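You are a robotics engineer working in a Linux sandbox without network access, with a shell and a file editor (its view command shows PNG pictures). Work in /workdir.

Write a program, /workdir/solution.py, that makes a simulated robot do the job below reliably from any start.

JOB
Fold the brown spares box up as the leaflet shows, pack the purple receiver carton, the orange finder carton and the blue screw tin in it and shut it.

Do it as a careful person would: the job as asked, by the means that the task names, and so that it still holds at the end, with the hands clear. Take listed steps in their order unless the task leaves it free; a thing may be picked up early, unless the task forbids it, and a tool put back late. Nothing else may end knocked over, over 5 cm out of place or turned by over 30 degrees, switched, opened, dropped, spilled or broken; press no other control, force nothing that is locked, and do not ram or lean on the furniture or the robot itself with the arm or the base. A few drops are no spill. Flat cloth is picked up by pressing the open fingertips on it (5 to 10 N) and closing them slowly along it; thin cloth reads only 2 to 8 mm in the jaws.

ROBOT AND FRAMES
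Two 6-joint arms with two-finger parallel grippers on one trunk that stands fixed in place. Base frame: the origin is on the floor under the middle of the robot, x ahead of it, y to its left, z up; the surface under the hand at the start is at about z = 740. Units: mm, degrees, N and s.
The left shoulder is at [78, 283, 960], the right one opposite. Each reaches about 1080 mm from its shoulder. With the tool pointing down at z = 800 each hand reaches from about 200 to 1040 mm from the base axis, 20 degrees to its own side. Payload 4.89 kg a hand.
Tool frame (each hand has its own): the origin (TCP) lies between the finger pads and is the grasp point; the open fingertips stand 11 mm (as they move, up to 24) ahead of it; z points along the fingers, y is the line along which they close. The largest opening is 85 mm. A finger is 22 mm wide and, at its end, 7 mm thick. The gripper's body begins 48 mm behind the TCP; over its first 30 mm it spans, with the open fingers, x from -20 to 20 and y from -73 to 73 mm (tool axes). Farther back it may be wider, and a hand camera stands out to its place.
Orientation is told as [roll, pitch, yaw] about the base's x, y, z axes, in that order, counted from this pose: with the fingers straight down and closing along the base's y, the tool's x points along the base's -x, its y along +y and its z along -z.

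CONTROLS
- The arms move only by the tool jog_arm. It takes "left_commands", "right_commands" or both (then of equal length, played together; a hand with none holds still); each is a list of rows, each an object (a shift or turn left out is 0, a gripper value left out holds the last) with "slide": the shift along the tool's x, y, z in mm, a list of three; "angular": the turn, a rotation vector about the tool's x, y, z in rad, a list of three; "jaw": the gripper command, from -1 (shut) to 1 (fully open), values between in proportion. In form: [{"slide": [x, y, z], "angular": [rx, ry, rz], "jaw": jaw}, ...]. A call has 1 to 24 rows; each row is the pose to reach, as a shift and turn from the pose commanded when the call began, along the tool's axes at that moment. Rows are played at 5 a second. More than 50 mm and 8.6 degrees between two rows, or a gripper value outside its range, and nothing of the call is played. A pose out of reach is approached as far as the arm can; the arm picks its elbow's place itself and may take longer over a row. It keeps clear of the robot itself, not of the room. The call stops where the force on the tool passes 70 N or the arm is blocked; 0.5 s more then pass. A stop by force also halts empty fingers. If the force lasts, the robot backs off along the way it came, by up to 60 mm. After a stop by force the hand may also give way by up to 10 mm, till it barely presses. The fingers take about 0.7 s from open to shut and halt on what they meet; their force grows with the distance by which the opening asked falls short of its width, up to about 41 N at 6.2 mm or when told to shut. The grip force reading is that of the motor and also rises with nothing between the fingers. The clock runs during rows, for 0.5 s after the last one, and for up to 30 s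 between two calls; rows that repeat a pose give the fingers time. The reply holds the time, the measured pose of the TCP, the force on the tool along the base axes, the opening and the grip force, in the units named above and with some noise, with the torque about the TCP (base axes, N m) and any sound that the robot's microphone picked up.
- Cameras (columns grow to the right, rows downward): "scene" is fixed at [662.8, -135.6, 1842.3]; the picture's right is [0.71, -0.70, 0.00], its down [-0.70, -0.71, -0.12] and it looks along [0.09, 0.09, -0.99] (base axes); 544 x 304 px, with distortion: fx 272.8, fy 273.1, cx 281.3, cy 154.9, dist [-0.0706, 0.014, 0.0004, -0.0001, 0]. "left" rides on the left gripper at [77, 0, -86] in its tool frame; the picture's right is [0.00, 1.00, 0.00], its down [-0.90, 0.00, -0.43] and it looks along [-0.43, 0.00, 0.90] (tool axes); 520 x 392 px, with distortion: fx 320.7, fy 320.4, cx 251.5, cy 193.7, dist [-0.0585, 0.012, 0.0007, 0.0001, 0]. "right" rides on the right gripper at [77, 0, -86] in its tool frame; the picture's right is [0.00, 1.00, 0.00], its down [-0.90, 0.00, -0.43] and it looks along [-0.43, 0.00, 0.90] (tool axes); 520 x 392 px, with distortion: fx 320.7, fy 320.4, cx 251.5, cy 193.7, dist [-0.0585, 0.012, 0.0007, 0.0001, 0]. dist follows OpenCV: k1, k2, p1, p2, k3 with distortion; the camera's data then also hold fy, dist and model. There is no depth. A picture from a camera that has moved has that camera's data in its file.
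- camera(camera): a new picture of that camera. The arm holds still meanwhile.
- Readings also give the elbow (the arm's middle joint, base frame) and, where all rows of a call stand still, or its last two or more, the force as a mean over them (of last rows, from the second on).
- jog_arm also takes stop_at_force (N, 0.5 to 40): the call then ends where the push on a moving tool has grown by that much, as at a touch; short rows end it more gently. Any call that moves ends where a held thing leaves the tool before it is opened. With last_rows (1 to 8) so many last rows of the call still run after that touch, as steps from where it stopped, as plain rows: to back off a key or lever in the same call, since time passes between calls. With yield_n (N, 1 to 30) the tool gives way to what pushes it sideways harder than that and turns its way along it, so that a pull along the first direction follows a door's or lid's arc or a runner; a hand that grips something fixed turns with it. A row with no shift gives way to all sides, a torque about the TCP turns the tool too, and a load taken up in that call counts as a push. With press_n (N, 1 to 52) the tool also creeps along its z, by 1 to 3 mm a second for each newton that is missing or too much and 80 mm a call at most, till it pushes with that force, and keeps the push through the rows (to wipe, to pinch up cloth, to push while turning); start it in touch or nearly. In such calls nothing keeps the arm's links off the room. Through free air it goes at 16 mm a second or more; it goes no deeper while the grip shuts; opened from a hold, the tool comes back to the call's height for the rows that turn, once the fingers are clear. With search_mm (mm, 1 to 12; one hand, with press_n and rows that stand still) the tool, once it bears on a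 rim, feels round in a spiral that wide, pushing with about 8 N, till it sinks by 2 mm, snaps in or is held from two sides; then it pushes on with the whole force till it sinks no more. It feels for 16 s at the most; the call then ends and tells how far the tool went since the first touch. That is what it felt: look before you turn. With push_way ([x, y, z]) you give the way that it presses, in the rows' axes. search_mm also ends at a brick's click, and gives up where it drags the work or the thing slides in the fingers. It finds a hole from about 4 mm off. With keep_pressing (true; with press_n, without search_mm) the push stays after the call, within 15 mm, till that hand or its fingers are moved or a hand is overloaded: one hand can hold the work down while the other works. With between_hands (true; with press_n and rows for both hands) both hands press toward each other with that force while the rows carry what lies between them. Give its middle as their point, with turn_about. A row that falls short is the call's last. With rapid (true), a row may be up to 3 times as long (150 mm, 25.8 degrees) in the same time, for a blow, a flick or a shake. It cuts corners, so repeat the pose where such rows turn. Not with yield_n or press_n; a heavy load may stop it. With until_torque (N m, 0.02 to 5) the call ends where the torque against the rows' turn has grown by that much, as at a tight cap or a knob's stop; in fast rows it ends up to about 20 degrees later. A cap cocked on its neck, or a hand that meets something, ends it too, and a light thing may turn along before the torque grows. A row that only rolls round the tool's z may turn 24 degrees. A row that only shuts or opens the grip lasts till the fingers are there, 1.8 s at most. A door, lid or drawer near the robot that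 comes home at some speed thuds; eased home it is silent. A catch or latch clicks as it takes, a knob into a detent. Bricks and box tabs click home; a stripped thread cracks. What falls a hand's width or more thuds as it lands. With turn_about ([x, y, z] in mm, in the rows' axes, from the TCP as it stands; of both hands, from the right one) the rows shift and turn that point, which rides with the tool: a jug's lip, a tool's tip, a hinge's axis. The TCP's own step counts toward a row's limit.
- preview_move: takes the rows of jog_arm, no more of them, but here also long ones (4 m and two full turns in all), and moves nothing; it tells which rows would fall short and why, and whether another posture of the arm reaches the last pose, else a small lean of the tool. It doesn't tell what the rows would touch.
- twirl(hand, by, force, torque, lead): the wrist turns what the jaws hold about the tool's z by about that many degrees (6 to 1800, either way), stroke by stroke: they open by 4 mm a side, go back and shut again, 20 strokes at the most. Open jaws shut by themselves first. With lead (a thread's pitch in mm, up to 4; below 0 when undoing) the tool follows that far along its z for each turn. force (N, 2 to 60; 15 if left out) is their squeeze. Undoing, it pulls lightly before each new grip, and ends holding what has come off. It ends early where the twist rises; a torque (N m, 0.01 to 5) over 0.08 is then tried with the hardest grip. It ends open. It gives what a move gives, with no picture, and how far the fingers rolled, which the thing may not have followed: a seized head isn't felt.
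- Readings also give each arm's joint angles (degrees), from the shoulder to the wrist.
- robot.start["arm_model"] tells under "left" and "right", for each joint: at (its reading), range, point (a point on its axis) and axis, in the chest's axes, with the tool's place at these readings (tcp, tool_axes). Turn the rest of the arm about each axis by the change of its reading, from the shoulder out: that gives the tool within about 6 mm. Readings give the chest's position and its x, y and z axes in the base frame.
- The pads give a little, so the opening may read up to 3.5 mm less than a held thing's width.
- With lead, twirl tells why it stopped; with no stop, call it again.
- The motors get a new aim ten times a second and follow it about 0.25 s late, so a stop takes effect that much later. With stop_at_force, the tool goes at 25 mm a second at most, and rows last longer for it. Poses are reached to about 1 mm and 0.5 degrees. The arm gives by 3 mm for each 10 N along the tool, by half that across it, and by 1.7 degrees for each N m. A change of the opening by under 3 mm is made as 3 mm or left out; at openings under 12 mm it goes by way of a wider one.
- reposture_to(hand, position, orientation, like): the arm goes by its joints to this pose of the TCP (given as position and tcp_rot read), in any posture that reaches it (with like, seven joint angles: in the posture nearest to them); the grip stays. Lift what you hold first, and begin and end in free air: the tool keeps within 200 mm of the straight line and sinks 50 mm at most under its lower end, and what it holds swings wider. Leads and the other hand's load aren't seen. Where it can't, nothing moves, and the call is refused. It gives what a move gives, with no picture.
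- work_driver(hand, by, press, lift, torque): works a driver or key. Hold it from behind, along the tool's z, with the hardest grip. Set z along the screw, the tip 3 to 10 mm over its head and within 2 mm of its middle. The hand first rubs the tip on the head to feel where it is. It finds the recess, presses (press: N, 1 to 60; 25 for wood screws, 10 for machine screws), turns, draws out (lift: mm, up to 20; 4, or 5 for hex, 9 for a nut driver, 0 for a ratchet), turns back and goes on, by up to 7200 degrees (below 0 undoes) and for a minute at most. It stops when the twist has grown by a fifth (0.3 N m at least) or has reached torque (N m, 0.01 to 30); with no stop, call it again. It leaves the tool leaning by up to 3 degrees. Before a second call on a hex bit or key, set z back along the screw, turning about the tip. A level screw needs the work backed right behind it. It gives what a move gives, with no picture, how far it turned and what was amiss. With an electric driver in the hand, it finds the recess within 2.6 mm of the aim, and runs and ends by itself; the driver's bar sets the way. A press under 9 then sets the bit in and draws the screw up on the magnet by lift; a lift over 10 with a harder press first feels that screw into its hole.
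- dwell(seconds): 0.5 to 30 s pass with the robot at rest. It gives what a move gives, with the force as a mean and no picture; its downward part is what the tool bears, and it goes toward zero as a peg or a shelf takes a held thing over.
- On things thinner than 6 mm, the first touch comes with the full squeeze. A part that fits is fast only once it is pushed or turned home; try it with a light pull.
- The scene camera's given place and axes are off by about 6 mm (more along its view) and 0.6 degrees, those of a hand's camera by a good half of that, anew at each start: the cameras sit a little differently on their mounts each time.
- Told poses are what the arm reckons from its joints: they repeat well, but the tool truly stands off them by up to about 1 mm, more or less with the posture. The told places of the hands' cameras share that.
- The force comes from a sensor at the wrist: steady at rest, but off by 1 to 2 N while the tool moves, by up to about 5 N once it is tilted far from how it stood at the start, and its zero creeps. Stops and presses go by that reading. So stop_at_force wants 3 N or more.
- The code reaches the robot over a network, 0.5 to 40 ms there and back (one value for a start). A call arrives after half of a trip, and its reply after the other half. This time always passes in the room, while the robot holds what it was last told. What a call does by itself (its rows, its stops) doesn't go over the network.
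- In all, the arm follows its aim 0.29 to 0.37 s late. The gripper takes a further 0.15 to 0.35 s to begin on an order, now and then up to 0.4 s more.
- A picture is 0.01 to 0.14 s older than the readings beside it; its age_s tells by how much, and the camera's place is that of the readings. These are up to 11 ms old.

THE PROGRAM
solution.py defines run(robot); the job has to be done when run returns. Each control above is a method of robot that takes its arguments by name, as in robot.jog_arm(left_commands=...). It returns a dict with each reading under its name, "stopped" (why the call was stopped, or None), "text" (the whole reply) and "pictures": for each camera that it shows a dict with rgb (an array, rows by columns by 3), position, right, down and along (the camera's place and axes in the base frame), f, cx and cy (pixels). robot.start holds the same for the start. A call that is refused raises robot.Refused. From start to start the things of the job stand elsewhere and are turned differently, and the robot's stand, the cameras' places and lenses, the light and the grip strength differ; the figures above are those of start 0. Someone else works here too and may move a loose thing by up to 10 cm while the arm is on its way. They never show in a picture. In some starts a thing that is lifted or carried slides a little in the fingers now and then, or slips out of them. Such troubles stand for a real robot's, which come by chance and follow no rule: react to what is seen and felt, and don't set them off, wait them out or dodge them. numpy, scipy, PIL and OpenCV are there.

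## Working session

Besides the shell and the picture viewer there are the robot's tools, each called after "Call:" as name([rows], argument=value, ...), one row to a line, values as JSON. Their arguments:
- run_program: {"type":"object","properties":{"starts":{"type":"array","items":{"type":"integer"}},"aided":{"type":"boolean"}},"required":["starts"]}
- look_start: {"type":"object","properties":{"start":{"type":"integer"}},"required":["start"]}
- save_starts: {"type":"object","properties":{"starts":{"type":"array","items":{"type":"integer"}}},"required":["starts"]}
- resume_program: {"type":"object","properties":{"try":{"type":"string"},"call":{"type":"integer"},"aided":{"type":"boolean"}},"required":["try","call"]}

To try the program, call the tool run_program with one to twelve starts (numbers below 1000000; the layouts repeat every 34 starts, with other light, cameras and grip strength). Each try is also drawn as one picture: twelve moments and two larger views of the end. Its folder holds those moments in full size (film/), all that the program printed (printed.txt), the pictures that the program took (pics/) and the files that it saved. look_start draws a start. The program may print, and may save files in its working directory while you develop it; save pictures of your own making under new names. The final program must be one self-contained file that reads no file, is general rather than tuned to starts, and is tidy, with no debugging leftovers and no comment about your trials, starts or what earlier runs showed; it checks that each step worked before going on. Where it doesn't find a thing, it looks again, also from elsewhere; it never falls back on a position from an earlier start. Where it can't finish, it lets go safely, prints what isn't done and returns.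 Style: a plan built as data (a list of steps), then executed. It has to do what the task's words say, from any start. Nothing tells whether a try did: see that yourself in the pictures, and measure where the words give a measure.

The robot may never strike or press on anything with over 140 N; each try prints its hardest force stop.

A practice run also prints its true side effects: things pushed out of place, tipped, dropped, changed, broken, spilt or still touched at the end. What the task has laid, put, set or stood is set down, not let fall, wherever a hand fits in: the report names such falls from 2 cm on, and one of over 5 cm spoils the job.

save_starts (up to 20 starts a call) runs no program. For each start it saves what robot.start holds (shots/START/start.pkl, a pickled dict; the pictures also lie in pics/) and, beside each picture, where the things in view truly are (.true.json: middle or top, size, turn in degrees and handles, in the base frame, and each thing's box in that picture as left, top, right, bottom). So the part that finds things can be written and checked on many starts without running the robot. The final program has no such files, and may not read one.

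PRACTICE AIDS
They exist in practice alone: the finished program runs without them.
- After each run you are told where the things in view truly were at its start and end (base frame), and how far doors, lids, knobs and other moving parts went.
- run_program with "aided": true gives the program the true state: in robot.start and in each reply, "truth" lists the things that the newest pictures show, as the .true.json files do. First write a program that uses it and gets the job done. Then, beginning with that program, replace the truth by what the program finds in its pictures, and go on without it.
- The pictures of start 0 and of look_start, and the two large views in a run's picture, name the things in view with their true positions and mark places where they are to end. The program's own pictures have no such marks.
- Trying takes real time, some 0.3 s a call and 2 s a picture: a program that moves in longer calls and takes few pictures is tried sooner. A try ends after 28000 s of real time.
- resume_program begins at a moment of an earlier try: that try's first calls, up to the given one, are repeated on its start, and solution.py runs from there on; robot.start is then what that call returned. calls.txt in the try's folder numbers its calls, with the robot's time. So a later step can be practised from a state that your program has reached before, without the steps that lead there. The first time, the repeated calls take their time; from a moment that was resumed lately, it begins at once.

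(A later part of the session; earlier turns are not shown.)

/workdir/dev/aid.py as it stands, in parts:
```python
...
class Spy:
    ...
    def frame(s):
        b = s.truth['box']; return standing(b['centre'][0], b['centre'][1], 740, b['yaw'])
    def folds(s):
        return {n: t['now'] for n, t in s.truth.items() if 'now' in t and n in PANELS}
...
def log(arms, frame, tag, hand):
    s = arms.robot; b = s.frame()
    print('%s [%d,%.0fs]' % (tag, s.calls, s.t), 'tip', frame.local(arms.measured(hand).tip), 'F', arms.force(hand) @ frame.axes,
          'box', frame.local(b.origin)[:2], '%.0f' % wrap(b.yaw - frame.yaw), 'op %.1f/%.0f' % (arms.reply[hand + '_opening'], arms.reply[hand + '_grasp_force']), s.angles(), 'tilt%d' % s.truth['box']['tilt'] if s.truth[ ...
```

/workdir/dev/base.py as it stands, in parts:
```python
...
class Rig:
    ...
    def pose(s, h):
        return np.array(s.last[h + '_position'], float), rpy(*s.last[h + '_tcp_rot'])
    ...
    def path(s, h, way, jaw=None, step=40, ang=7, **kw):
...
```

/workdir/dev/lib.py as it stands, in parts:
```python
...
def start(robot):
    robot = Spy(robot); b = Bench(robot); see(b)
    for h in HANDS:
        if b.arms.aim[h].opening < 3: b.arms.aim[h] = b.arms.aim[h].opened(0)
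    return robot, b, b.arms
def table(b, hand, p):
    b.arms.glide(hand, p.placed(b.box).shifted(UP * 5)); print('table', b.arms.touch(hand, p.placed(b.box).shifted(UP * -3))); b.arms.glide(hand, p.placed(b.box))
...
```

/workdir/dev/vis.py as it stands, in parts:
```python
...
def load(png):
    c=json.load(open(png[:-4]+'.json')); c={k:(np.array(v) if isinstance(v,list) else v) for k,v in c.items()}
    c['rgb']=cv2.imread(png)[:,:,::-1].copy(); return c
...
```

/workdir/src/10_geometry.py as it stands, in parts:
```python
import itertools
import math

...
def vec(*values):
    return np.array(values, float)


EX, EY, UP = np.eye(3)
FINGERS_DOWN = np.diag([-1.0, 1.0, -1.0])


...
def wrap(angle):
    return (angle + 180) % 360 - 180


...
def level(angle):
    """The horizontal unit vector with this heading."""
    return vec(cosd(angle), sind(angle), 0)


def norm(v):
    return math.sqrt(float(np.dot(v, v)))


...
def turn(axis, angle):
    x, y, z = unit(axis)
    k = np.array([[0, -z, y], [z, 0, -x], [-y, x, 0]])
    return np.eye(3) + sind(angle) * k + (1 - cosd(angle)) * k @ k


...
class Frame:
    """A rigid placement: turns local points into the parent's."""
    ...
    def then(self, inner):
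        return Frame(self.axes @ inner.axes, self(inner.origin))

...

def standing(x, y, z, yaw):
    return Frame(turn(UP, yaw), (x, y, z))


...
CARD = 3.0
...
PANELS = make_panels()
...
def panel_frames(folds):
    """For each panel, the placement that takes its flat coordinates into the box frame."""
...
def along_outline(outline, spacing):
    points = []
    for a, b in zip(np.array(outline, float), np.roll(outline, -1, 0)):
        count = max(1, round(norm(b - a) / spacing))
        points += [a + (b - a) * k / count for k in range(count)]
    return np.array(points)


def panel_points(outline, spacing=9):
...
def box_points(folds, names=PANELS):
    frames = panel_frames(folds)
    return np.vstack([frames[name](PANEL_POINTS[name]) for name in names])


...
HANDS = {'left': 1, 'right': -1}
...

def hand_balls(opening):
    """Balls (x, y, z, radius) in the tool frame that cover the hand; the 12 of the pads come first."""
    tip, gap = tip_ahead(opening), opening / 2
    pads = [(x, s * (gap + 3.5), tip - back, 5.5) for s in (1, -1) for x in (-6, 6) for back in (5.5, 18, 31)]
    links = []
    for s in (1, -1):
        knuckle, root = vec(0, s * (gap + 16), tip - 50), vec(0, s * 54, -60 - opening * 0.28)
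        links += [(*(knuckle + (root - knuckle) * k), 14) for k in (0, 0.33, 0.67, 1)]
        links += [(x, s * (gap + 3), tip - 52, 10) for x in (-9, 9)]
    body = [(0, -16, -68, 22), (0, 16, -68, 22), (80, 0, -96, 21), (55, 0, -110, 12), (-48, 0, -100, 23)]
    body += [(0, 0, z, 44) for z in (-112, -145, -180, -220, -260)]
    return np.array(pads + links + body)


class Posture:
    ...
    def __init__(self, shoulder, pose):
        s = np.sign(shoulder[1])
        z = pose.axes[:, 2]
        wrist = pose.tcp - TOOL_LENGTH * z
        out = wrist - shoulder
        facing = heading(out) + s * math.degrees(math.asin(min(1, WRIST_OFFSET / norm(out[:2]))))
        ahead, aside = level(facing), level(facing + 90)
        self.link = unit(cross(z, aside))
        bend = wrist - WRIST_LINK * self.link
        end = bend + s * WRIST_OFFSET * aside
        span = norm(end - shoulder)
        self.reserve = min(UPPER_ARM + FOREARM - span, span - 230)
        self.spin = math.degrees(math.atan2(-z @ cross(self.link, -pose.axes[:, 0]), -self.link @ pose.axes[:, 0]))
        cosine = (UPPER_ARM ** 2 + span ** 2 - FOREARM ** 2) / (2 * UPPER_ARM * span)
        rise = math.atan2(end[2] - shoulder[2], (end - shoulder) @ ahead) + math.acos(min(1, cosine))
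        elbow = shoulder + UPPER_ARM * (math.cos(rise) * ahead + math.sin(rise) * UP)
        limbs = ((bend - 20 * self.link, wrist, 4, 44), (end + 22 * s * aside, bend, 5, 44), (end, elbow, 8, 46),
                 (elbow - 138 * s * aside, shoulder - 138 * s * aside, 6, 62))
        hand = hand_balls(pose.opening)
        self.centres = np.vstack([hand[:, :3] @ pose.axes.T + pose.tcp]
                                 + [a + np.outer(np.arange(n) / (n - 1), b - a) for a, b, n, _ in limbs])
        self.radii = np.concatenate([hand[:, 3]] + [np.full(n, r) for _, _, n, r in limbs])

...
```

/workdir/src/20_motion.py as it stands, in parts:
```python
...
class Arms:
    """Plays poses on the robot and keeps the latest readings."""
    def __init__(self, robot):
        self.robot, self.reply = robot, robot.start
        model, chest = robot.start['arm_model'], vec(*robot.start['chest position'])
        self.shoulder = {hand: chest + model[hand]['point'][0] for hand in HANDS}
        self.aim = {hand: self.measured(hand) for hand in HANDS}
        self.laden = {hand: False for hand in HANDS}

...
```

```bash
cd /workdir; cat > src/30_vision.py <<'E'


# ---------------------------------------------------------------- seeing

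CARD_HUE = -56.0
MOUNT_SPREAD = {'scene': vec(0.6, 0.6, 0.6, 5, 5, 8), 'left': vec(0.4, 0.4, 0.4, 3, 3, 4),
                'right': vec(0.4, 0.4, 0.4, 3, 3, 4)}


def sample(image, pixels):
    """The image at these pixels, interpolated; zero outside it."""
    flat = np.float32(pixels).reshape(-1, pixels.shape[-2], 2)
    values = cv2.remap(np.float32(image), flat, None, cv2.INTER_LINEAR, borderValue=0)
    return values.reshape(pixels.shape[:-1] + image.shape[2:])


def on_grid(centre, count, cell, z):
    """A square of points, count cells to each side of the centre; rows run along y."""
    x, y = np.meshgrid(*(middle + cell * np.arange(-count, count + 1) for middle in centre[:2]))
    return np.dstack([x, y, np.full_like(x, z)])


class Picture:
    """A picture in tones of the table's white, with its camera and the parts that the arms leave open."""

    def __init__(self, camera, data, mount_error, postures):
        self.camera, self.lens = camera, data['dist']
        self.focal, self.middle = vec(data['f'], data['fy']), vec(data['cx'], data['cy'])
        self.told = Frame(np.column_stack([data['right'], data['down'], data['along']]), data['position'])
        self.correct(mount_error)
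        rgb = np.float32(data['rgb']) + 6
        weakest = rgb.min(2)
        tone = rgb / np.median(rgb[weakest >= np.percentile(weakest, 92)], 0)
        self.light = tone.min(2)
        self.chroma = cv2.GaussianBlur(tone[..., ::2] - tone[..., 1:2], (0, 0), 0.6)
        self.strength = np.linalg.norm(self.chroma, axis=2)
        self.open = np.ones(weakest.shape, np.float32)
        for posture in postures:
            for centre, radius in zip(posture.centres, posture.radii):
                depth = self.frame.local(centre)[2]
                if depth > radius + 10:
                    u, v = np.int32(self.project(centre))
                    cv2.circle(self.open, (int(u), int(v)), int(self.focal[0] * (radius / depth + 0.015)), 0, -1)

    def correct(self, mount_error):
        self.frame = self.told.then(Frame(Rotation.from_rotvec(np.radians(mount_error[:3])).as_matrix(),
                                          mount_error[3:]))

    def project(self, points):
        local = self.frame.local(points)
        x, y = np.moveaxis(np.clip(local[..., :2] / np.maximum(local[..., 2:], 1), -4, 4), -1, 0)
        k1, k2, p1, p2, k3 = self.lens
        r = np.minimum(x * x + y * y, 2.5)
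        gain = 1 + r * (k1 + r * (k2 + r * k3))
        return np.stack([x * gain + 2 * p1 * x * y + p2 * (r + 2 * x * x),
                         y * gain + 2 * p2 * x * y + p1 * (r + 2 * y * y)], -1) * self.focal + self.middle

    def colour(self, hue, full=0.08):
        """From 0 to 1, how clearly each pixel has this hue."""
        along, aside = self.chroma @ level(hue)[:2], self.chroma @ level(hue + 90)[:2]
        return np.float32(np.clip((along - 1.8 * abs(aside)) / full, 0, 1))

    def bare(self, light=0.55):
        return np.float32((self.light > light) & (self.strength < 0.06))

    def cover(self, parts):
        """The pixels that these convex sets of points cover."""
        mask = np.zeros(self.light.shape, np.float32)
        for pixels in parts:
            cv2.fillConvexPoly(mask, cv2.convexHull(np.int32(pixels.reshape(-1, 2) * 16)), 1, shift=4)
        return mask

    def search(self, evidence, marks, centre, span, cell, yaws):
        """Slides marks (x, y, height, weight) over the table; gives the score and place of their best match."""
        inner = round(span / cell)
        margin = math.ceil(np.hypot(marks[:, 0], marks[:, 1]).max() / cell) + 1
        heights = np.round(marks[:, 2] / cell) * cell
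        layers = {z: sample((2 * evidence - 1) * self.open,
                            self.project(on_grid(centre, inner + margin, cell, TABLE + z))) for z in set(heights)}
        best, size = (-math.inf, None), 2 * inner + 1
        for yaw in yaws:
            shifts = margin + np.int32(np.round(marks[:, :3] @ turn(UP, yaw).T / cell))
            total = sum(np.float32(weight) * layers[z][row:row + size, column:column + size]
                        for (column, row, _), z, weight in zip(shifts, heights, marks[:, 3]))
            _, score, _, (column, row) = cv2.minMaxLoc(total)
            if score > best[0]:
                best = score, {'x': centre[0] + (column - inner) * cell, 'y': centre[1] + (row - inner) * cell,
                               'yaw': float(yaw)}
        return best


def marks_of(inside, outside):
    """Marks for a search that scores 1 if all inside points show the colour and no outside point does."""
    return np.vstack([np.column_stack([points, np.full(len(points), sign / (2 * len(points)))])
                      for points, sign in ((np.array(inside), 1), (np.array(outside), -1))])


def box_marks(state):
    card = box_points(state)
    grid = on_grid((0, 65), 14, 20.0, 0).reshape(-1, 3)
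    apart = (cdist(grid[:, :2], card[:, :2]) - 0.4 * card[:, 2]).min(1)
    return marks_of(card[::len(card) // 130], grid[(apart > 8) & (apart < 32)])


class Body:
    """A thing made of flat plates. Its state holds x, y, yaw and the angles of its folds."""

    def __init__(self, outlines, thickness):
        self.faces, self.spans, following = {}, {}, []
        for name, outline in outlines.items():
            loop = along_outline(outline, 6)
            self.faces[name] = np.array([np.column_stack([loop, np.full(len(loop), z)]) for z in (0, thickness)])
            self.spans[name] = slice(len(following), len(following) + len(loop))
            following += list(len(following) + np.roll(np.arange(len(loop)), -1))
        self.following = np.array(following)

    def rims(self, picture, state):
        """The pixels of the plates' lower and upper rims."""
        frames = panel_frames(state)
        return picture.project(place_of(state)(np.hstack([frames[name](face) for name, face in self.faces.items()])))

    def cover(self, picture, state):
        rims = self.rims(picture, state)
        return picture.cover(rims[:, span] for span in self.spans.values())

    def edges(self, picture, state):
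        """The middles, normals and lengths of the rims' short pieces in the picture."""
        rims = self.rims(picture, state)
        along = (rims[:, self.following] - rims).mean(0)
        length = np.linalg.norm(along, axis=1) + 1e-9
        return (rims + rims[:, self.following]) / 2, along[:, ::-1] * (1, -1) / length[:, None], length

    def outline(self, picture, state, reach):
        """Finds the body's outline against the bare table, within some pixels of where the state puts it."""
        middles, normals, length = self.edges(picture, state)
        piece = np.tile(np.arange(len(length)), 2)
        normals = np.vstack([normals, -normals])
        face = (middles[:, piece] * normals).sum(2).argmax(0)
        points = middles[face, piece]
        beyond = points[:, None] + normals[:, None] * vec(2.5, 5)[:, None]
        free = sample((1 - self.cover(picture, state)) * picture.open, beyond).min(1) > 0.9
        face, piece, points, normals = (part[free & (length[piece] > 0.8)] for part in (face, piece, points, normals))
        if not len(points):
            return face, piece, points, normals, 0
        offsets = np.arange(-reach, reach + 0.1, 0.5)

        def profile(image, shift):
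            return sample(image, points[:, None] + normals[:, None] * (offsets + shift)[:, None])

        rise = profile(picture.light, 0.8) - profile(picture.light, -0.8)
        coloured = np.max([profile(picture.strength, -depth) for depth in (1.5, 3.5, 6)], 0) > 0.07
        rise *= coloured & (profile(picture.bare(), 3) > 0.5)
        peak = (rise / (1 + 0.5 * abs(offsets) / reach)).argmax(1)
        weights = np.maximum(rise - 0.4 * rise.max(1, keepdims=True), 0) * (abs(offsets - offsets[peak, None]) < 1.6)
        found = (rise.max(1) > 0.06) & (weights.sum(1) > 0)
        points = points + normals * (weights @ offsets / (weights.sum(1) + 1e-9))[:, None]
        return face[found], piece[found], points[found], normals[found], len(found)

    def fit(self, pictures, state, free=(), mounts=None, reaches=(10, 5, 3)):
        """Fits the place, the free folds and, if given, the cameras' mount errors to the outlines.

        Returns the new state and the share of the expected outline that was found to match."""
        spread = {'x': 15, 'y': 15, 'yaw': 5, **dict.fromkeys(free, 12)}
        cameras = sorted({picture.camera for picture in pictures}) if mounts else []

        def unpacked(values):
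            for camera, error in zip(cameras, values[len(spread) + len(pictures):].reshape(-1, 6)):
                mounts[camera] = error * MOUNT_SPREAD[camera]
                for picture in pictures:
                    if picture.camera == camera:
                        picture.correct(mounts[camera])
            return {**state, **{key: state[key] + spread[key] * value for key, value in zip(spread, values)}}

        def misses(values):
            now = unpacked(values)
            return np.hstack([((self.edges(picture, now)[0][face, piece] - points) * normals).sum(1) + 0.3 * glare
                              for picture, (face, piece, points, normals, _), glare
                              in zip(pictures, outlines, values[len(spread):])])

        def residuals(values):
            miss = misses(values) / (0.25 * reach)
            return np.hstack([np.sign(miss) * np.sqrt(np.log1p(miss ** 2)), values])

        values = np.zeros(len(spread) + len(pictures) + 6 * len(cameras))
        for reach in reaches:
            outlines = [self.outline(picture, unpacked(values), reach) for picture in pictures]
            values = least_squares(residuals, values, max_nfev=12, ftol=1e-4).x
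        matching = np.count_nonzero(abs(misses(values)) < 1.5)
        return unpacked(values), matching / max(20, sum(outline[4] for outline in outlines))

    def scan(self, picture, state, name, angles):
        """The angle of one fold that best explains the card's colour and the edges in the picture."""
        evidence = (picture.colour(CARD_HUE) - picture.bare()) * picture.open
        shade = cv2.GaussianBlur(np.log(picture.light), (0, 0), 0.8)
        slope = np.dstack([cv2.Sobel(shade, -1, 1, 0), cv2.Sobel(shade, -1, 0, 1)]) / 8
        span = self.spans[name]

        def score(angle):
            trial = {**state, name: angle}
            middles, normals, length = self.edges(picture, trial)
            sharp = np.minimum(abs((sample(slope, middles[:, span]) * normals[span]).sum(2)).max(0) / 0.12, 1)
            seen = sample(picture.open, middles[0, span])
            return float((self.cover(picture, trial) * evidence).sum()) / 8 + (sharp - 0.3) * seen @ length[span]

        return float(max(angles, key=score))


BOX = Body({name: panel[3] for name, panel in PANELS.items()}, CARD)


class Item:
    """A thing to pack: its size, its hue, and how far from its middle that hue shows from above."""

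    def __init__(self, name, size, hue, round_=False):
        self.name, self.size, self.hue, self.round = name, vec(*size), hue, round_
        half = self.size[:2] / 2
        if round_:
            self.shape = np.array([half * level(a)[:2] for a in range(0, 360, 15)])
        else:
            self.shape = half * np.array([(1, -1), (1, 1), (-1, 1), (-1, -1)])
        self.body = Body({'floor': self.shape}, size[2])
        rim = along_outline(self.shape, 9)
        inside, outside = (np.column_stack([rim * (half + by) / half, np.full(len(rim), z)])
                           for by, z in ((-3, size[2] - 3), (14, 0)))
        self.marks = marks_of(inside, np.vstack([outside, [(0, 0, size[2])] * 4]) if round_ else outside)
        self.yaws = [0] if round_ else range(0, 180, 10)
        self.points = panel_points(self.shape) + UP * (size[2] - CARD / 2)


# The leaflet is a wedge; its frame has the origin in the middle of its lower edge and y towards its back.
LEAFLET_SLOPE = vec(0, 150, 260)
LEAFLET_MARKS = marks_of(
    *([EX * x + LEAFLET_SLOPE * up for up, row in rows for x in row] for rows in (
        ((0.74, (-165, -140, -52, 51, 150)), (0.455, (-155, -47, 56, 138, 168)), (0.157, (-116, -86, 88, 118))),
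        ((0.86, (-150, -50, 50, 150)), (0.6, (-150, -100, 0, 100)), (0.45, (-98, 5)),
         (0.16, (-180, -25, 25, 180)), (0.32, (-150, -100, 0))))))
LEAFLET_POINTS = np.array([EX * x + point for x in np.linspace(-212, 212, 25) for k in np.linspace(0, 1, 18)
                           for point in (LEAFLET_SLOPE * k, LEAFLET_SLOPE * k + EY * 195 * (1 - k))])
E
python - <<'E'
import re
p='/workdir/src/10_geometry.py'; s=open(p).read()
s=s.replace('''def standing(x, y, z, yaw):
    return Frame(turn(UP, yaw), (x, y, z))
''','''def place_of(state):
    """The frame of a thing that stands on the table."""
    return Frame(turn(UP, state['yaw']), (state['x'], state['y'], TABLE))
''').replace("EX, EY, UP = np.eye(3)\n","EX, EY, UP = np.eye(3)\nTABLE = 740.0\n")
s=s.replace("def hand_balls(opening):","@functools.lru_cache(maxsize=None)\ndef hand_balls(opening):").replace("import itertools\n","import functools\nimport itertools\n").replace("hand = hand_balls(pose.opening)","hand = hand_balls(round(pose.opening))")
open(p,'w').write(s)
E
cat > dev/off.py <<'E'
import glob,json,pickle,time,sys
def boot(upto='99'):
    g={}
    exec(compile(''.join(open(f).read() for f in sorted(glob.glob('/workdir/src/*.py')) if f.split('/')[-1][:2]<=upto),'/tmp/all.py','exec'),g)
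    open('/tmp/all.py','w').write(''.join(open(f).read() for f in sorted(glob.glob('/workdir/src/*.py')) if f.split('/')[-1][:2]<=upto))
    g['np'].set_printoptions(precision=2,suppress=True,linewidth=200)
    return g
def truth(s):
    T={}
    for f in glob.glob(f'/workdir/shots/{s}/pics/*.true.json'):
        for t in json.load(open(f))['things']: T[t['name']]=t
    return T
def startof(s): return pickle.load(open(f'/workdir/shots/{s}/start.pkl','rb'))
E
cat > /tmp/t1.py <<'E'
import sys; sys.path.insert(0,'/workdir/dev')
from off import *
globals().update(boot('30'))
ITEMS=[Item('purple receiver carton',(62,42,18),65),Item('orange finder carton',(50,36,19),-28),Item('blue screw tin',(48,48,18),116,True)]
class R: pass
for s in range(34):
    r=R(); r.start=startof(s); a=Arms(r); T=truth(s); t0=time.time()
    P=Picture('scene',r.start['pictures']['scene'],np.zeros(6),[a.posture(h) for h in HANDS])
    flat=dict.fromkeys(PANELS,0.0)
    sc,pl=P.search(P.colour(CARD_HUE),box_marks(flat),(700,0),550,10,range(0,360,4))
    st,q=BOX.fit([P],{**flat,**pl},reaches=(4,3))
    b=T['brown spares box']; out='%2d box %.2f q%.2f e(%3.0f %3.0f %4.1f)'%(s,sc,q,st['x']-b['centre'][0],st['y']-b['centre'][1],wrap(st['yaw']-b['yaw']))
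    rest=1-BOX.cover(P,st)
    sc,lf=P.search(P.colour(CARD_HUE,0.05)*rest,LEAFLET_MARKS,(750,0),750,8,range(0,360,4)); out+=' leaf %.2f (%4.0f %4.0f %3.0f)'%(sc,lf['x'],lf['y'],lf['yaw'])
    rest*=1-P.cover([P.project(place_of(lf)(LEAFLET_POINTS))])
    for it in ITEMS:
        sc,pl=P.search(P.colour(it.hue)*rest,it.marks,(650,0),600,4,it.yaws); b=T.get(it.name)
        out+=' | %.2f '%sc+('(%4.0f %4.0f)'%(pl['x']-b['centre'][0],pl['y']-b['centre'][1]) if b else 'unseen')
    print(out,'%.1fs'%(time.time()-t0))
E
python /tmp/t1.py
```

```text
 0 box 0.85 q0.86 e(  6 -10 -0.4) leaf 0.97 (1070  120 284) | 0.96 (   8  -10) | 0.76 (   4  -10) | 0.67 (   2  -14) 0.4s
 1 box 0.74 q1.00 e(-11  -6 -0.2) leaf 0.85 (1054   72 272) | 0.97 ( -10   -6) | 0.95 (  -8   -5) | 0.97 ( -11   -8) 0.3s
 2 box 0.86 q1.00 e(-15   0 -0.1) leaf 0.58 ( 678  256   0) | 0.93 ( -18    7) | 0.91 ( -21    2) | 0.95 ( -13   -3) 0.4s
 3 box 0.78 q1.00 e(-10   3  0.8) leaf 0.82 (1022 -144 272) | 0.98 ( -11    1) | 0.95 ( -10    0) | 0.24 (-170  696) 0.4s
 4 box 0.90 q0.94 e( 14  -9 -0.3) leaf 0.80 (1086 -144 264) | 1.00 (  17   -6) | 0.98 (  19   -5) | 0.89 (  13  -15) 0.3s
 5 box 0.77 q0.82 e( -1  -9  0.2) leaf 0.76 ( 670  296 340) | 1.00 (  -1  -11) | 0.38 (  65  529) | 0.98 (   0   -9) 0.3s
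 6 box 0.93 q0.96 e( -6 -14 -0.5) leaf 0.67 ( 670  232   0) | 0.91 (  -8   -9) | 0.86 ( -11  -11) | 0.96 (  -7  -17) 0.3s
 7 box 0.93 q1.00 e(  6  -3  0.2) leaf 0.61 (1102  160 276) | 0.97 (   2   -4) | 0.97 (   2   -3) | 0.49 (  13   -8) 0.3s
 8 box 0.69 q0.99 e(-13  -9 -0.5) leaf 0.37 ( 902  -32   4) | 0.41 (-415 -346) | 0.57 ( 266 -618) | 0.92 ( -10   -1) 0.3s
 9 box 0.98 q1.00 e( 11   9  0.4) leaf 0.73 (1086   96 252) | 1.00 (  13   12) | 0.98 (  14   13) | 0.94 (  10    9) 0.4s
10 box 0.90 q0.98 e( -4  12 -0.2) leaf 0.89 ( 734  336 356) | 0.88 (  -8   11) | 0.87 (  -6   11) | 0.98 (  -2   12) 0.4s
11 box 0.92 q1.00 e( 12  -6  0.2) leaf 0.76 ( 694  232   0) | 0.94 (  11    0) | 0.95 (  12   -5) | 0.82 (  10   -6) 0.4s
12 box 0.88 q0.89 e( -5   4  0.4) leaf 0.64 (1038   56 260) | 0.99 (  -3    7) | 0.94 (  -2    8) | 0.86 (  -3    5) 0.3s
13 box 0.88 q0.94 e( -1  -6  0.3) leaf 0.49 (1054  -16 280) | 0.99 (  -6   -8) | 0.97 (  -1   -7) | 0.90 (   4   -4) 0.4s
14 box 0.87 q1.00 e( -1  -6  0.4) leaf 0.49 ( 734  288  16) | 0.99 (  -1   -6) | 0.99 (  -1   -7) | 0.95 (   0   -7) 0.4s
15 box 0.95 q1.00 e(  7  -4 -0.2) leaf 0.69 (1054  120 252) | 1.00 (  12   -4) | 0.97 (  13   -7) | 0.95 (   4   -4) 0.3s
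16 box 0.95 q1.00 e(  8  -3  0.0) leaf 0.50 (1014  -24 264) | 0.79 (  10   -5) | 0.95 (  10   -1) | 0.94 (  10   -3) 0.4s
17 box 0.91 q1.00 e( -1   6  0.0) leaf 0.42 ( 742  144  24) | 0.99 (  -2    3) | 0.98 (  -6    9) | 0.91 (   0    4) 0.3s
18 box 0.89 q0.99 e( -5  -7 -0.2) leaf 0.38 (1086  248 272) | 0.39 ( -19   -9) | 0.99 (  -2   -8) | 0.24 ( -62   68) 0.4s
19 box 0.89 q1.00 e(  4  -2  0.9) leaf 0.69 (1046   -8 268) | 0.98 (   3    4) | 0.99 (   1    0) | 0.95 (  12   -5) 0.4s
20 box 0.77 q0.91 e( -2   4  0.4) leaf 0.39 ( 846  224  12) | 0.99 (  -7    8) | 0.59 ( 163 -263) | 0.86 (   4    5) 0.3s
21 box 0.81 q0.93 e( 14   3  0.7) leaf 0.58 ( 614  264 356) | 0.99 (  17    2) | 0.97 (   9    4) | 0.99 (  16    5) 0.4s
22 box 0.91 q0.96 e( 10  -3 -0.5) leaf 0.51 (1126   72 272) | 0.88 (   8    5) | 0.87 (  11    1) | 0.98 (   9   -7) 0.4s
23 box 0.92 q1.00 e(  1  -3 -0.7) leaf 0.59 (1102  112 264) | 0.89 (   2    1) | 0.83 (   6   -1) | 0.98 (  -1   -2) 0.4s
24 box 0.94 q1.00 e( -4  11  0.2) leaf 0.63 (1038  -64 284) | 0.99 (  -8   11) | 0.97 (  -4   12) | 0.98 (  -1   11) 0.3s
25 box 0.87 q1.00 e(-18   6 -0.3) leaf 0.87 ( 990   96 288) | 0.98 ( -14   -1) | 0.99 ( -18    4) | 0.36 ( -15   10) 0.4s
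26 box 0.91 q1.00 e(  5  -0  0.3) leaf 0.52 (1078   72 264) | 0.96 (   3   -3) | 0.99 (   7   -3) | 0.93 (   8    0) 0.4s
27 box 0.87 q0.97 e(-16  12 -0.0) leaf 0.74 ( 998   56 284) | 0.74 ( -21   29) | 0.74 ( -22   16) | 0.98 ( -17   11) 0.4s
28 box 0.93 q1.00 e(  6  -1  0.0) leaf 0.51 ( 782  176   0) | 0.98 (   7   -3) | 0.99 (   5    1) | 0.99 (   5    0) 0.4s
29 box 0.88 q0.84 e(  1  -5  0.6) leaf 0.52 ( 630  176   8) | 0.98 (  -1   -7) | 0.85 (   1   -3) | 0.96 (   2   -1) 0.4s
30 box 0.89 q0.82 e(  3  10 -0.9) leaf 0.61 ( 758  288  20) | 0.94 (   1   16) | 0.90 (   0   16) | 0.94 (   3   10) 0.4s
31 box 0.92 q1.00 e( 10  -2 -0.7) leaf 0.69 (1094 -120 268) | 0.88 (  15    5) | 0.94 (  18    5) | 0.98 (   7   -7) 0.4s
32 box 0.82 q1.00 e( -7  -6 -0.1) leaf 0.56 (1070  -24 276) | 0.92 (  -7   -2) | 0.88 (  -8    0) | 0.96 (  -5  -10) 0.4s
33 box 0.90 q0.77 e(  9  16 -1.3) leaf 0.52 ( 806  232   4) | 0.98 (  11   20) | 0.93 (   8   23) | 0.98 (  10    7) 0.4s
```

```bash
cd /workdir; cat > /tmp/t2.py <<'E'
import sys; sys.path.insert(0,'/workdir/dev')
from off import *
globals().update(boot('30'))
class R: pass
ims=[]
for s in map(int,sys.argv[1:]):
    r=R(); r.start=startof(s); a=Arms(r); T=truth(s); t0=time.time()
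    P=Picture('scene',r.start['pictures']['scene'],np.zeros(6),[a.posture(h) for h in HANDS])
    flat=dict.fromkeys(PANELS,0.0)
    sc,pl=P.search(P.colour(CARD_HUE),box_marks(flat),(700,0),550,10,range(0,360,4))
    st,q=BOX.fit([P],{**flat,**pl},reaches=(4,3))
    rest=1-BOX.cover(P,st)
    sc,lf=P.search(P.colour(CARD_HUE,0.05)*rest,LEAFLET_MARKS,(750,0),750,8,range(0,360,4))
    im=r.start['pictures']['scene']['rgb'].copy(); im[P.open<.5,0]=255
    f=place_of(lf)
    for m in LEAFLET_MARKS:
        u,v=P.project(f(m[:3])); cv2.circle(im,(int(u),int(v)),1,(0,255,0) if m[3]>0 else (255,0,0),-1)
    c=np.int32(P.project(f([EX*-210,EX*210,EX*210+LEAFLET_SLOPE,EX*-210+LEAFLET_SLOPE]))); cv2.polylines(im,[c],True,(0,0,255))
    cv2.putText(im,'%d %.2f'%(s,sc),(3,20),0,.6,(255,255,0),2); ims.append(im)
cv2.imwrite('/tmp/m.png',np.vstack([np.hstack(ims[k:k+3]) for k in range(0,len(ims),3)])[:,:,::-1])
E
python /tmp/t2.py 8 13 16 17 18 20 22 26 28
```

```text
(no output)
```

View /tmp/m.png

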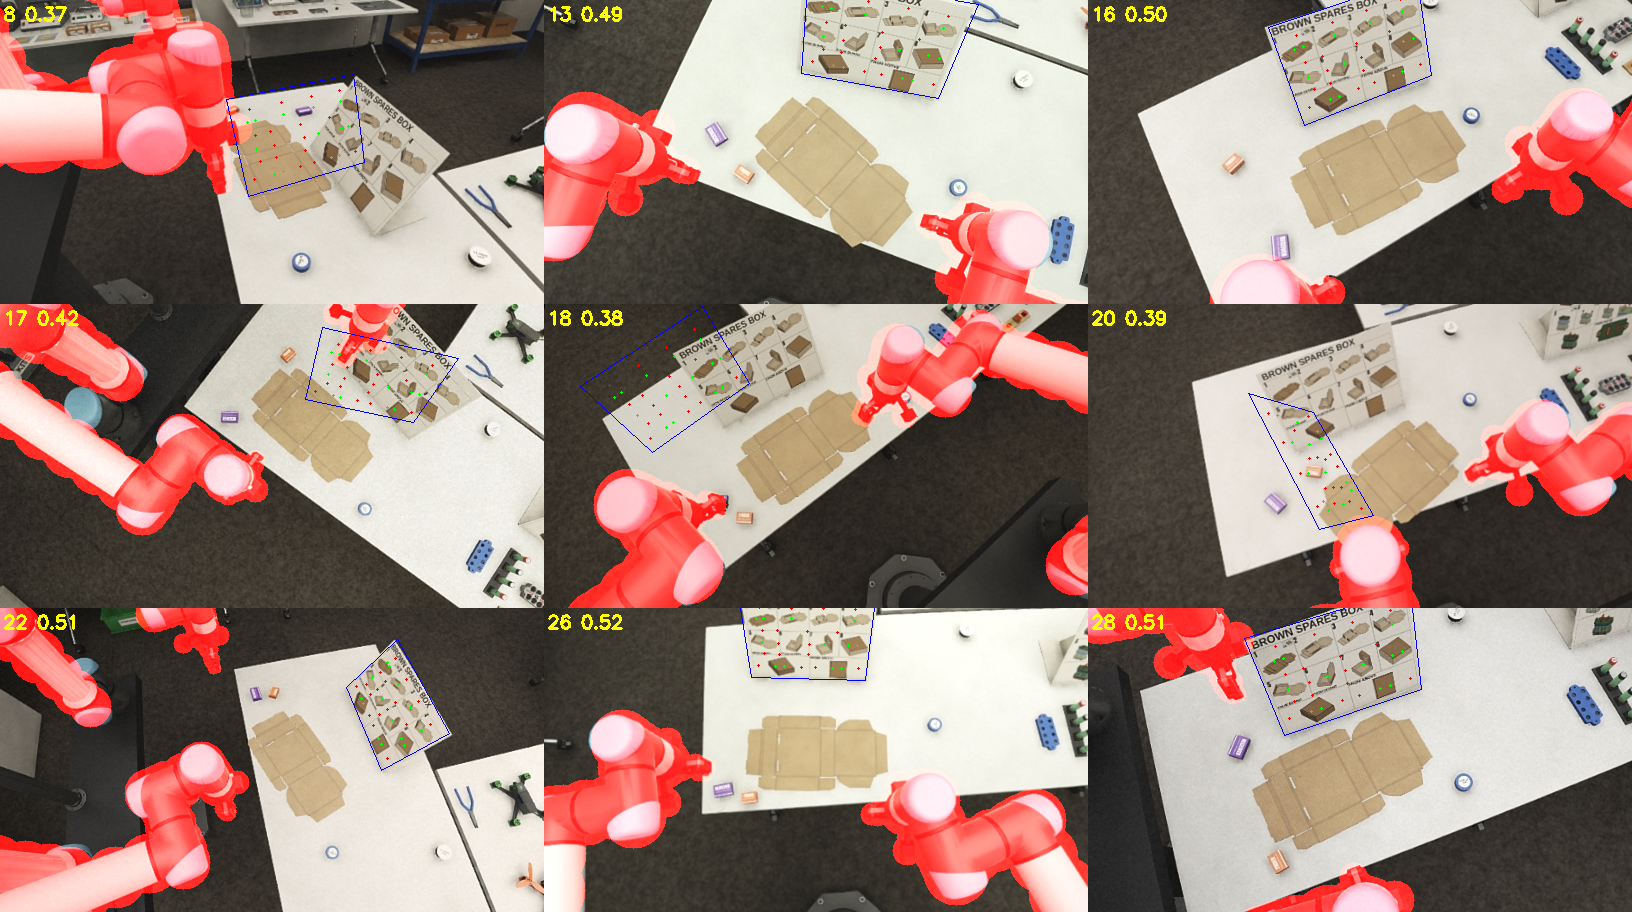

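```bash
cd /workdir; python - <<'E'
p='/workdir/src/30_vision.py'; s=open(p).read()
s=s.replace('''    def colour(self, hue, full=0.08):''','''    def colour(self, hue, least=0.0):''').replace("np.clip((along - 1.8 * abs(aside)) / full, 0, 1)","np.clip((along - 1.8 * abs(aside) - least) / (0.08 - least / 2), 0, 1)")
open(p,'w').write(s)
E
cat > /tmp/t3.py <<'E'
import sys; sys.path.insert(0,'/workdir/dev')
from off import *
globals().update(boot('30'))
class R: pass
for s in range(34):
    r=R(); r.start=startof(s); a=Arms(r); T=truth(s); t0=time.time()
    P=Picture('scene',r.start['pictures']['scene'],np.zeros(6),[a.posture(h) for h in HANDS])
    flat=dict.fromkeys(PANELS,0.0)
    sc,pl=P.search(P.colour(CARD_HUE),box_marks(flat),(700,0),550,10,range(0,360,4))
    st,q=BOX.fit([P],{**flat,**pl},reaches=(4,3))
    rest=1-BOX.cover(P,st); out='%2d'%s
    for least in (0.04,0.055,0.07):
        ev=P.colour(CARD_HUE,least)*rest
        sc,lf=P.search(ev,LEAFLET_MARKS,(750,0),750,8,range(0,360,4)); out+=' | %.2f (%4.0f %4.0f %3.0f)'%(sc,lf['x'],lf['y'],lf['yaw'])
        ev*=1-P.cover([P.project(place_of(lf)(LEAFLET_POINTS))]); out+=' 2nd %.2f'%P.search(ev,LEAFLET_MARKS,(750,0),750,12,range(0,360,6))[0]
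    print(out)
E
python /tmp/t3.py
```

```text
 0 | 1.00 (1062  120 284) 2nd 0.37 | 1.00 (1062  120 284) 2nd 0.37 | 1.00 (1070  112 288) 2nd 0.38
 1 | 0.85 (1054   64 272) 2nd 0.26 | 0.77 (1062   64 272) 2nd 0.26 | 0.67 (1054   72 272) 2nd 0.25
 2 | 0.65 ( 678  256 356) 2nd 0.26 | 0.59 ( 678  256 356) 2nd 0.26 | 0.50 ( 678  256 356) 2nd 0.25
 3 | 0.81 (1006 -120 268) 2nd 0.26 | 0.72 (1006 -120 268) 2nd 0.26 | 0.63 (1022 -128 272) 2nd 0.26
 4 | 0.86 (1086 -152 268) 2nd 0.25 | 0.79 (1086 -152 268) 2nd 0.25 | 0.69 (1086 -152 268) 2nd 0.25
 5 | 0.88 ( 670  296 344) 2nd 0.25 | 0.81 ( 670  296 344) 2nd 0.24 | 0.72 ( 670  296 344) 2nd 0.23
 6 | 0.89 ( 662  224   0) 2nd 0.24 | 0.81 ( 670  224   0) 2nd 0.24 | 0.68 ( 670  224   0) 2nd 0.24
 7 | 0.97 (1094  160 276) 2nd 0.24 | 0.91 (1086  168 276) 2nd 0.24 | 0.82 (1094  160 280) 2nd 0.24
 8 | 0.94 ( 974  -88 272) 2nd 0.22 | 0.90 ( 974  -88 272) 2nd 0.22 | 0.81 ( 974  -88 272) 2nd 0.22
 9 | 0.93 (1086   72 260) 2nd 0.25 | 0.88 (1086   72 260) 2nd 0.25 | 0.78 (1086   72 260) 2nd 0.25
10 | 0.80 ( 726  328 356) 2nd 0.22 | 0.71 ( 726  328 356) 2nd 0.22 | 0.59 ( 726  328 356) 2nd 0.22
11 | 0.71 ( 686  232 356) 2nd 0.23 | 0.62 ( 686  232 356) 2nd 0.23 | 0.50 ( 686  232 356) 2nd 0.23
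12 | 0.88 (1038   64 264) 2nd 0.25 | 0.82 (1038   64 264) 2nd 0.25 | 0.70 (1038   64 264) 2nd 0.25
13 | 0.93 (1054   -8 280) 2nd 0.23 | 0.91 (1054   -8 280) 2nd 0.23 | 0.83 (1054   -8 280) 2nd 0.23
14 | 0.91 ( 718  280  12) 2nd 0.23 | 0.88 ( 718  280  12) 2nd 0.23 | 0.82 ( 718  280  12) 2nd 0.23
15 | 0.90 (1062  112 252) 2nd 0.22 | 0.81 (1062  112 252) 2nd 0.22 | 0.72 (1062  128 252) 2nd 0.22
16 | 0.98 (1014   -8 260) 2nd 0.24 | 0.93 (1014   -8 260) 2nd 0.23 | 0.84 (1014   -8 264) 2nd 0.23
17 | 0.81 ( 766  216 348) 2nd 0.26 | 0.81 ( 766  224 348) 2nd 0.26 | 0.77 ( 766  224 348) 2nd 0.26
18 | 0.98 ( 982    0 264) 2nd 0.26 | 0.98 ( 982    8 264) 2nd 0.26 | 0.97 ( 982    8 264) 2nd 0.26
19 | 0.89 (1046   24 260) 2nd 0.22 | 0.82 (1046    8 264) 2nd 0.22 | 0.75 (1038   16 260) 2nd 0.22
20 | 0.98 ( 958  152 280) 2nd 0.22 | 0.95 ( 958  152 280) 2nd 0.22 | 0.89 ( 958  152 280) 2nd 0.22
21 | 0.82 ( 614  264 356) 2nd 0.22 | 0.75 ( 614  264 356) 2nd 0.22 | 0.64 ( 614  264 356) 2nd 0.22
22 | 0.96 (1126   56 276) 2nd 0.23 | 0.92 (1126   56 276) 2nd 0.23 | 0.83 (1126   56 276) 2nd 0.23
23 | 0.99 (1086   96 264) 2nd 0.22 | 0.98 (1086   96 264) 2nd 0.22 | 0.93 (1086   96 264) 2nd 0.22
24 | 0.89 (1022  -56 280) 2nd 0.24 | 0.82 (1030  -64 280) 2nd 0.24 | 0.73 (1030  -64 280) 2nd 0.24
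25 | 0.79 ( 990   96 288) 2nd 0.22 | 0.69 ( 990   96 288) 2nd 0.22 | 0.60 ( 998   96 292) 2nd 0.22
26 | 0.93 (1078   64 264) 2nd 0.26 | 0.88 (1078   64 264) 2nd 0.26 | 0.80 (1078   72 264) 2nd 0.26
27 | 0.87 ( 998   64 284) 2nd 0.27 | 0.78 (1006   64 284) 2nd 0.27 | 0.69 (1006   64 284) 2nd 0.27
28 | 0.92 ( 798  192   4) 2nd 0.23 | 0.88 ( 798  192   4) 2nd 0.23 | 0.80 ( 790  184   4) 2nd 0.23
29 | 0.75 ( 614  176   4) 2nd 0.27 | 0.71 ( 614  176   4) 2nd 0.27 | 0.64 ( 614  176   4) 2nd 0.26
30 | 0.91 ( 758  272  16) 2nd 0.23 | 0.84 ( 758  272  16) 2nd 0.22 | 0.74 ( 758  264  16) 2nd 0.21
31 | 0.88 (1094  -96 268) 2nd 0.24 | 0.79 (1094 -104 268) 2nd 0.23 | 0.69 (1094 -104 268) 2nd 0.23
32 | 0.96 (1062   -8 276) 2nd 0.25 | 0.91 (1062   -8 276) 2nd 0.25 | 0.81 (1070  -16 280) 2nd 0.25
33 | 0.94 ( 806  240   4) 2nd 0.25 | 0.90 ( 806  240   4) 2nd 0.25 | 0.82 ( 806  240   4) 2nd 0.25
```

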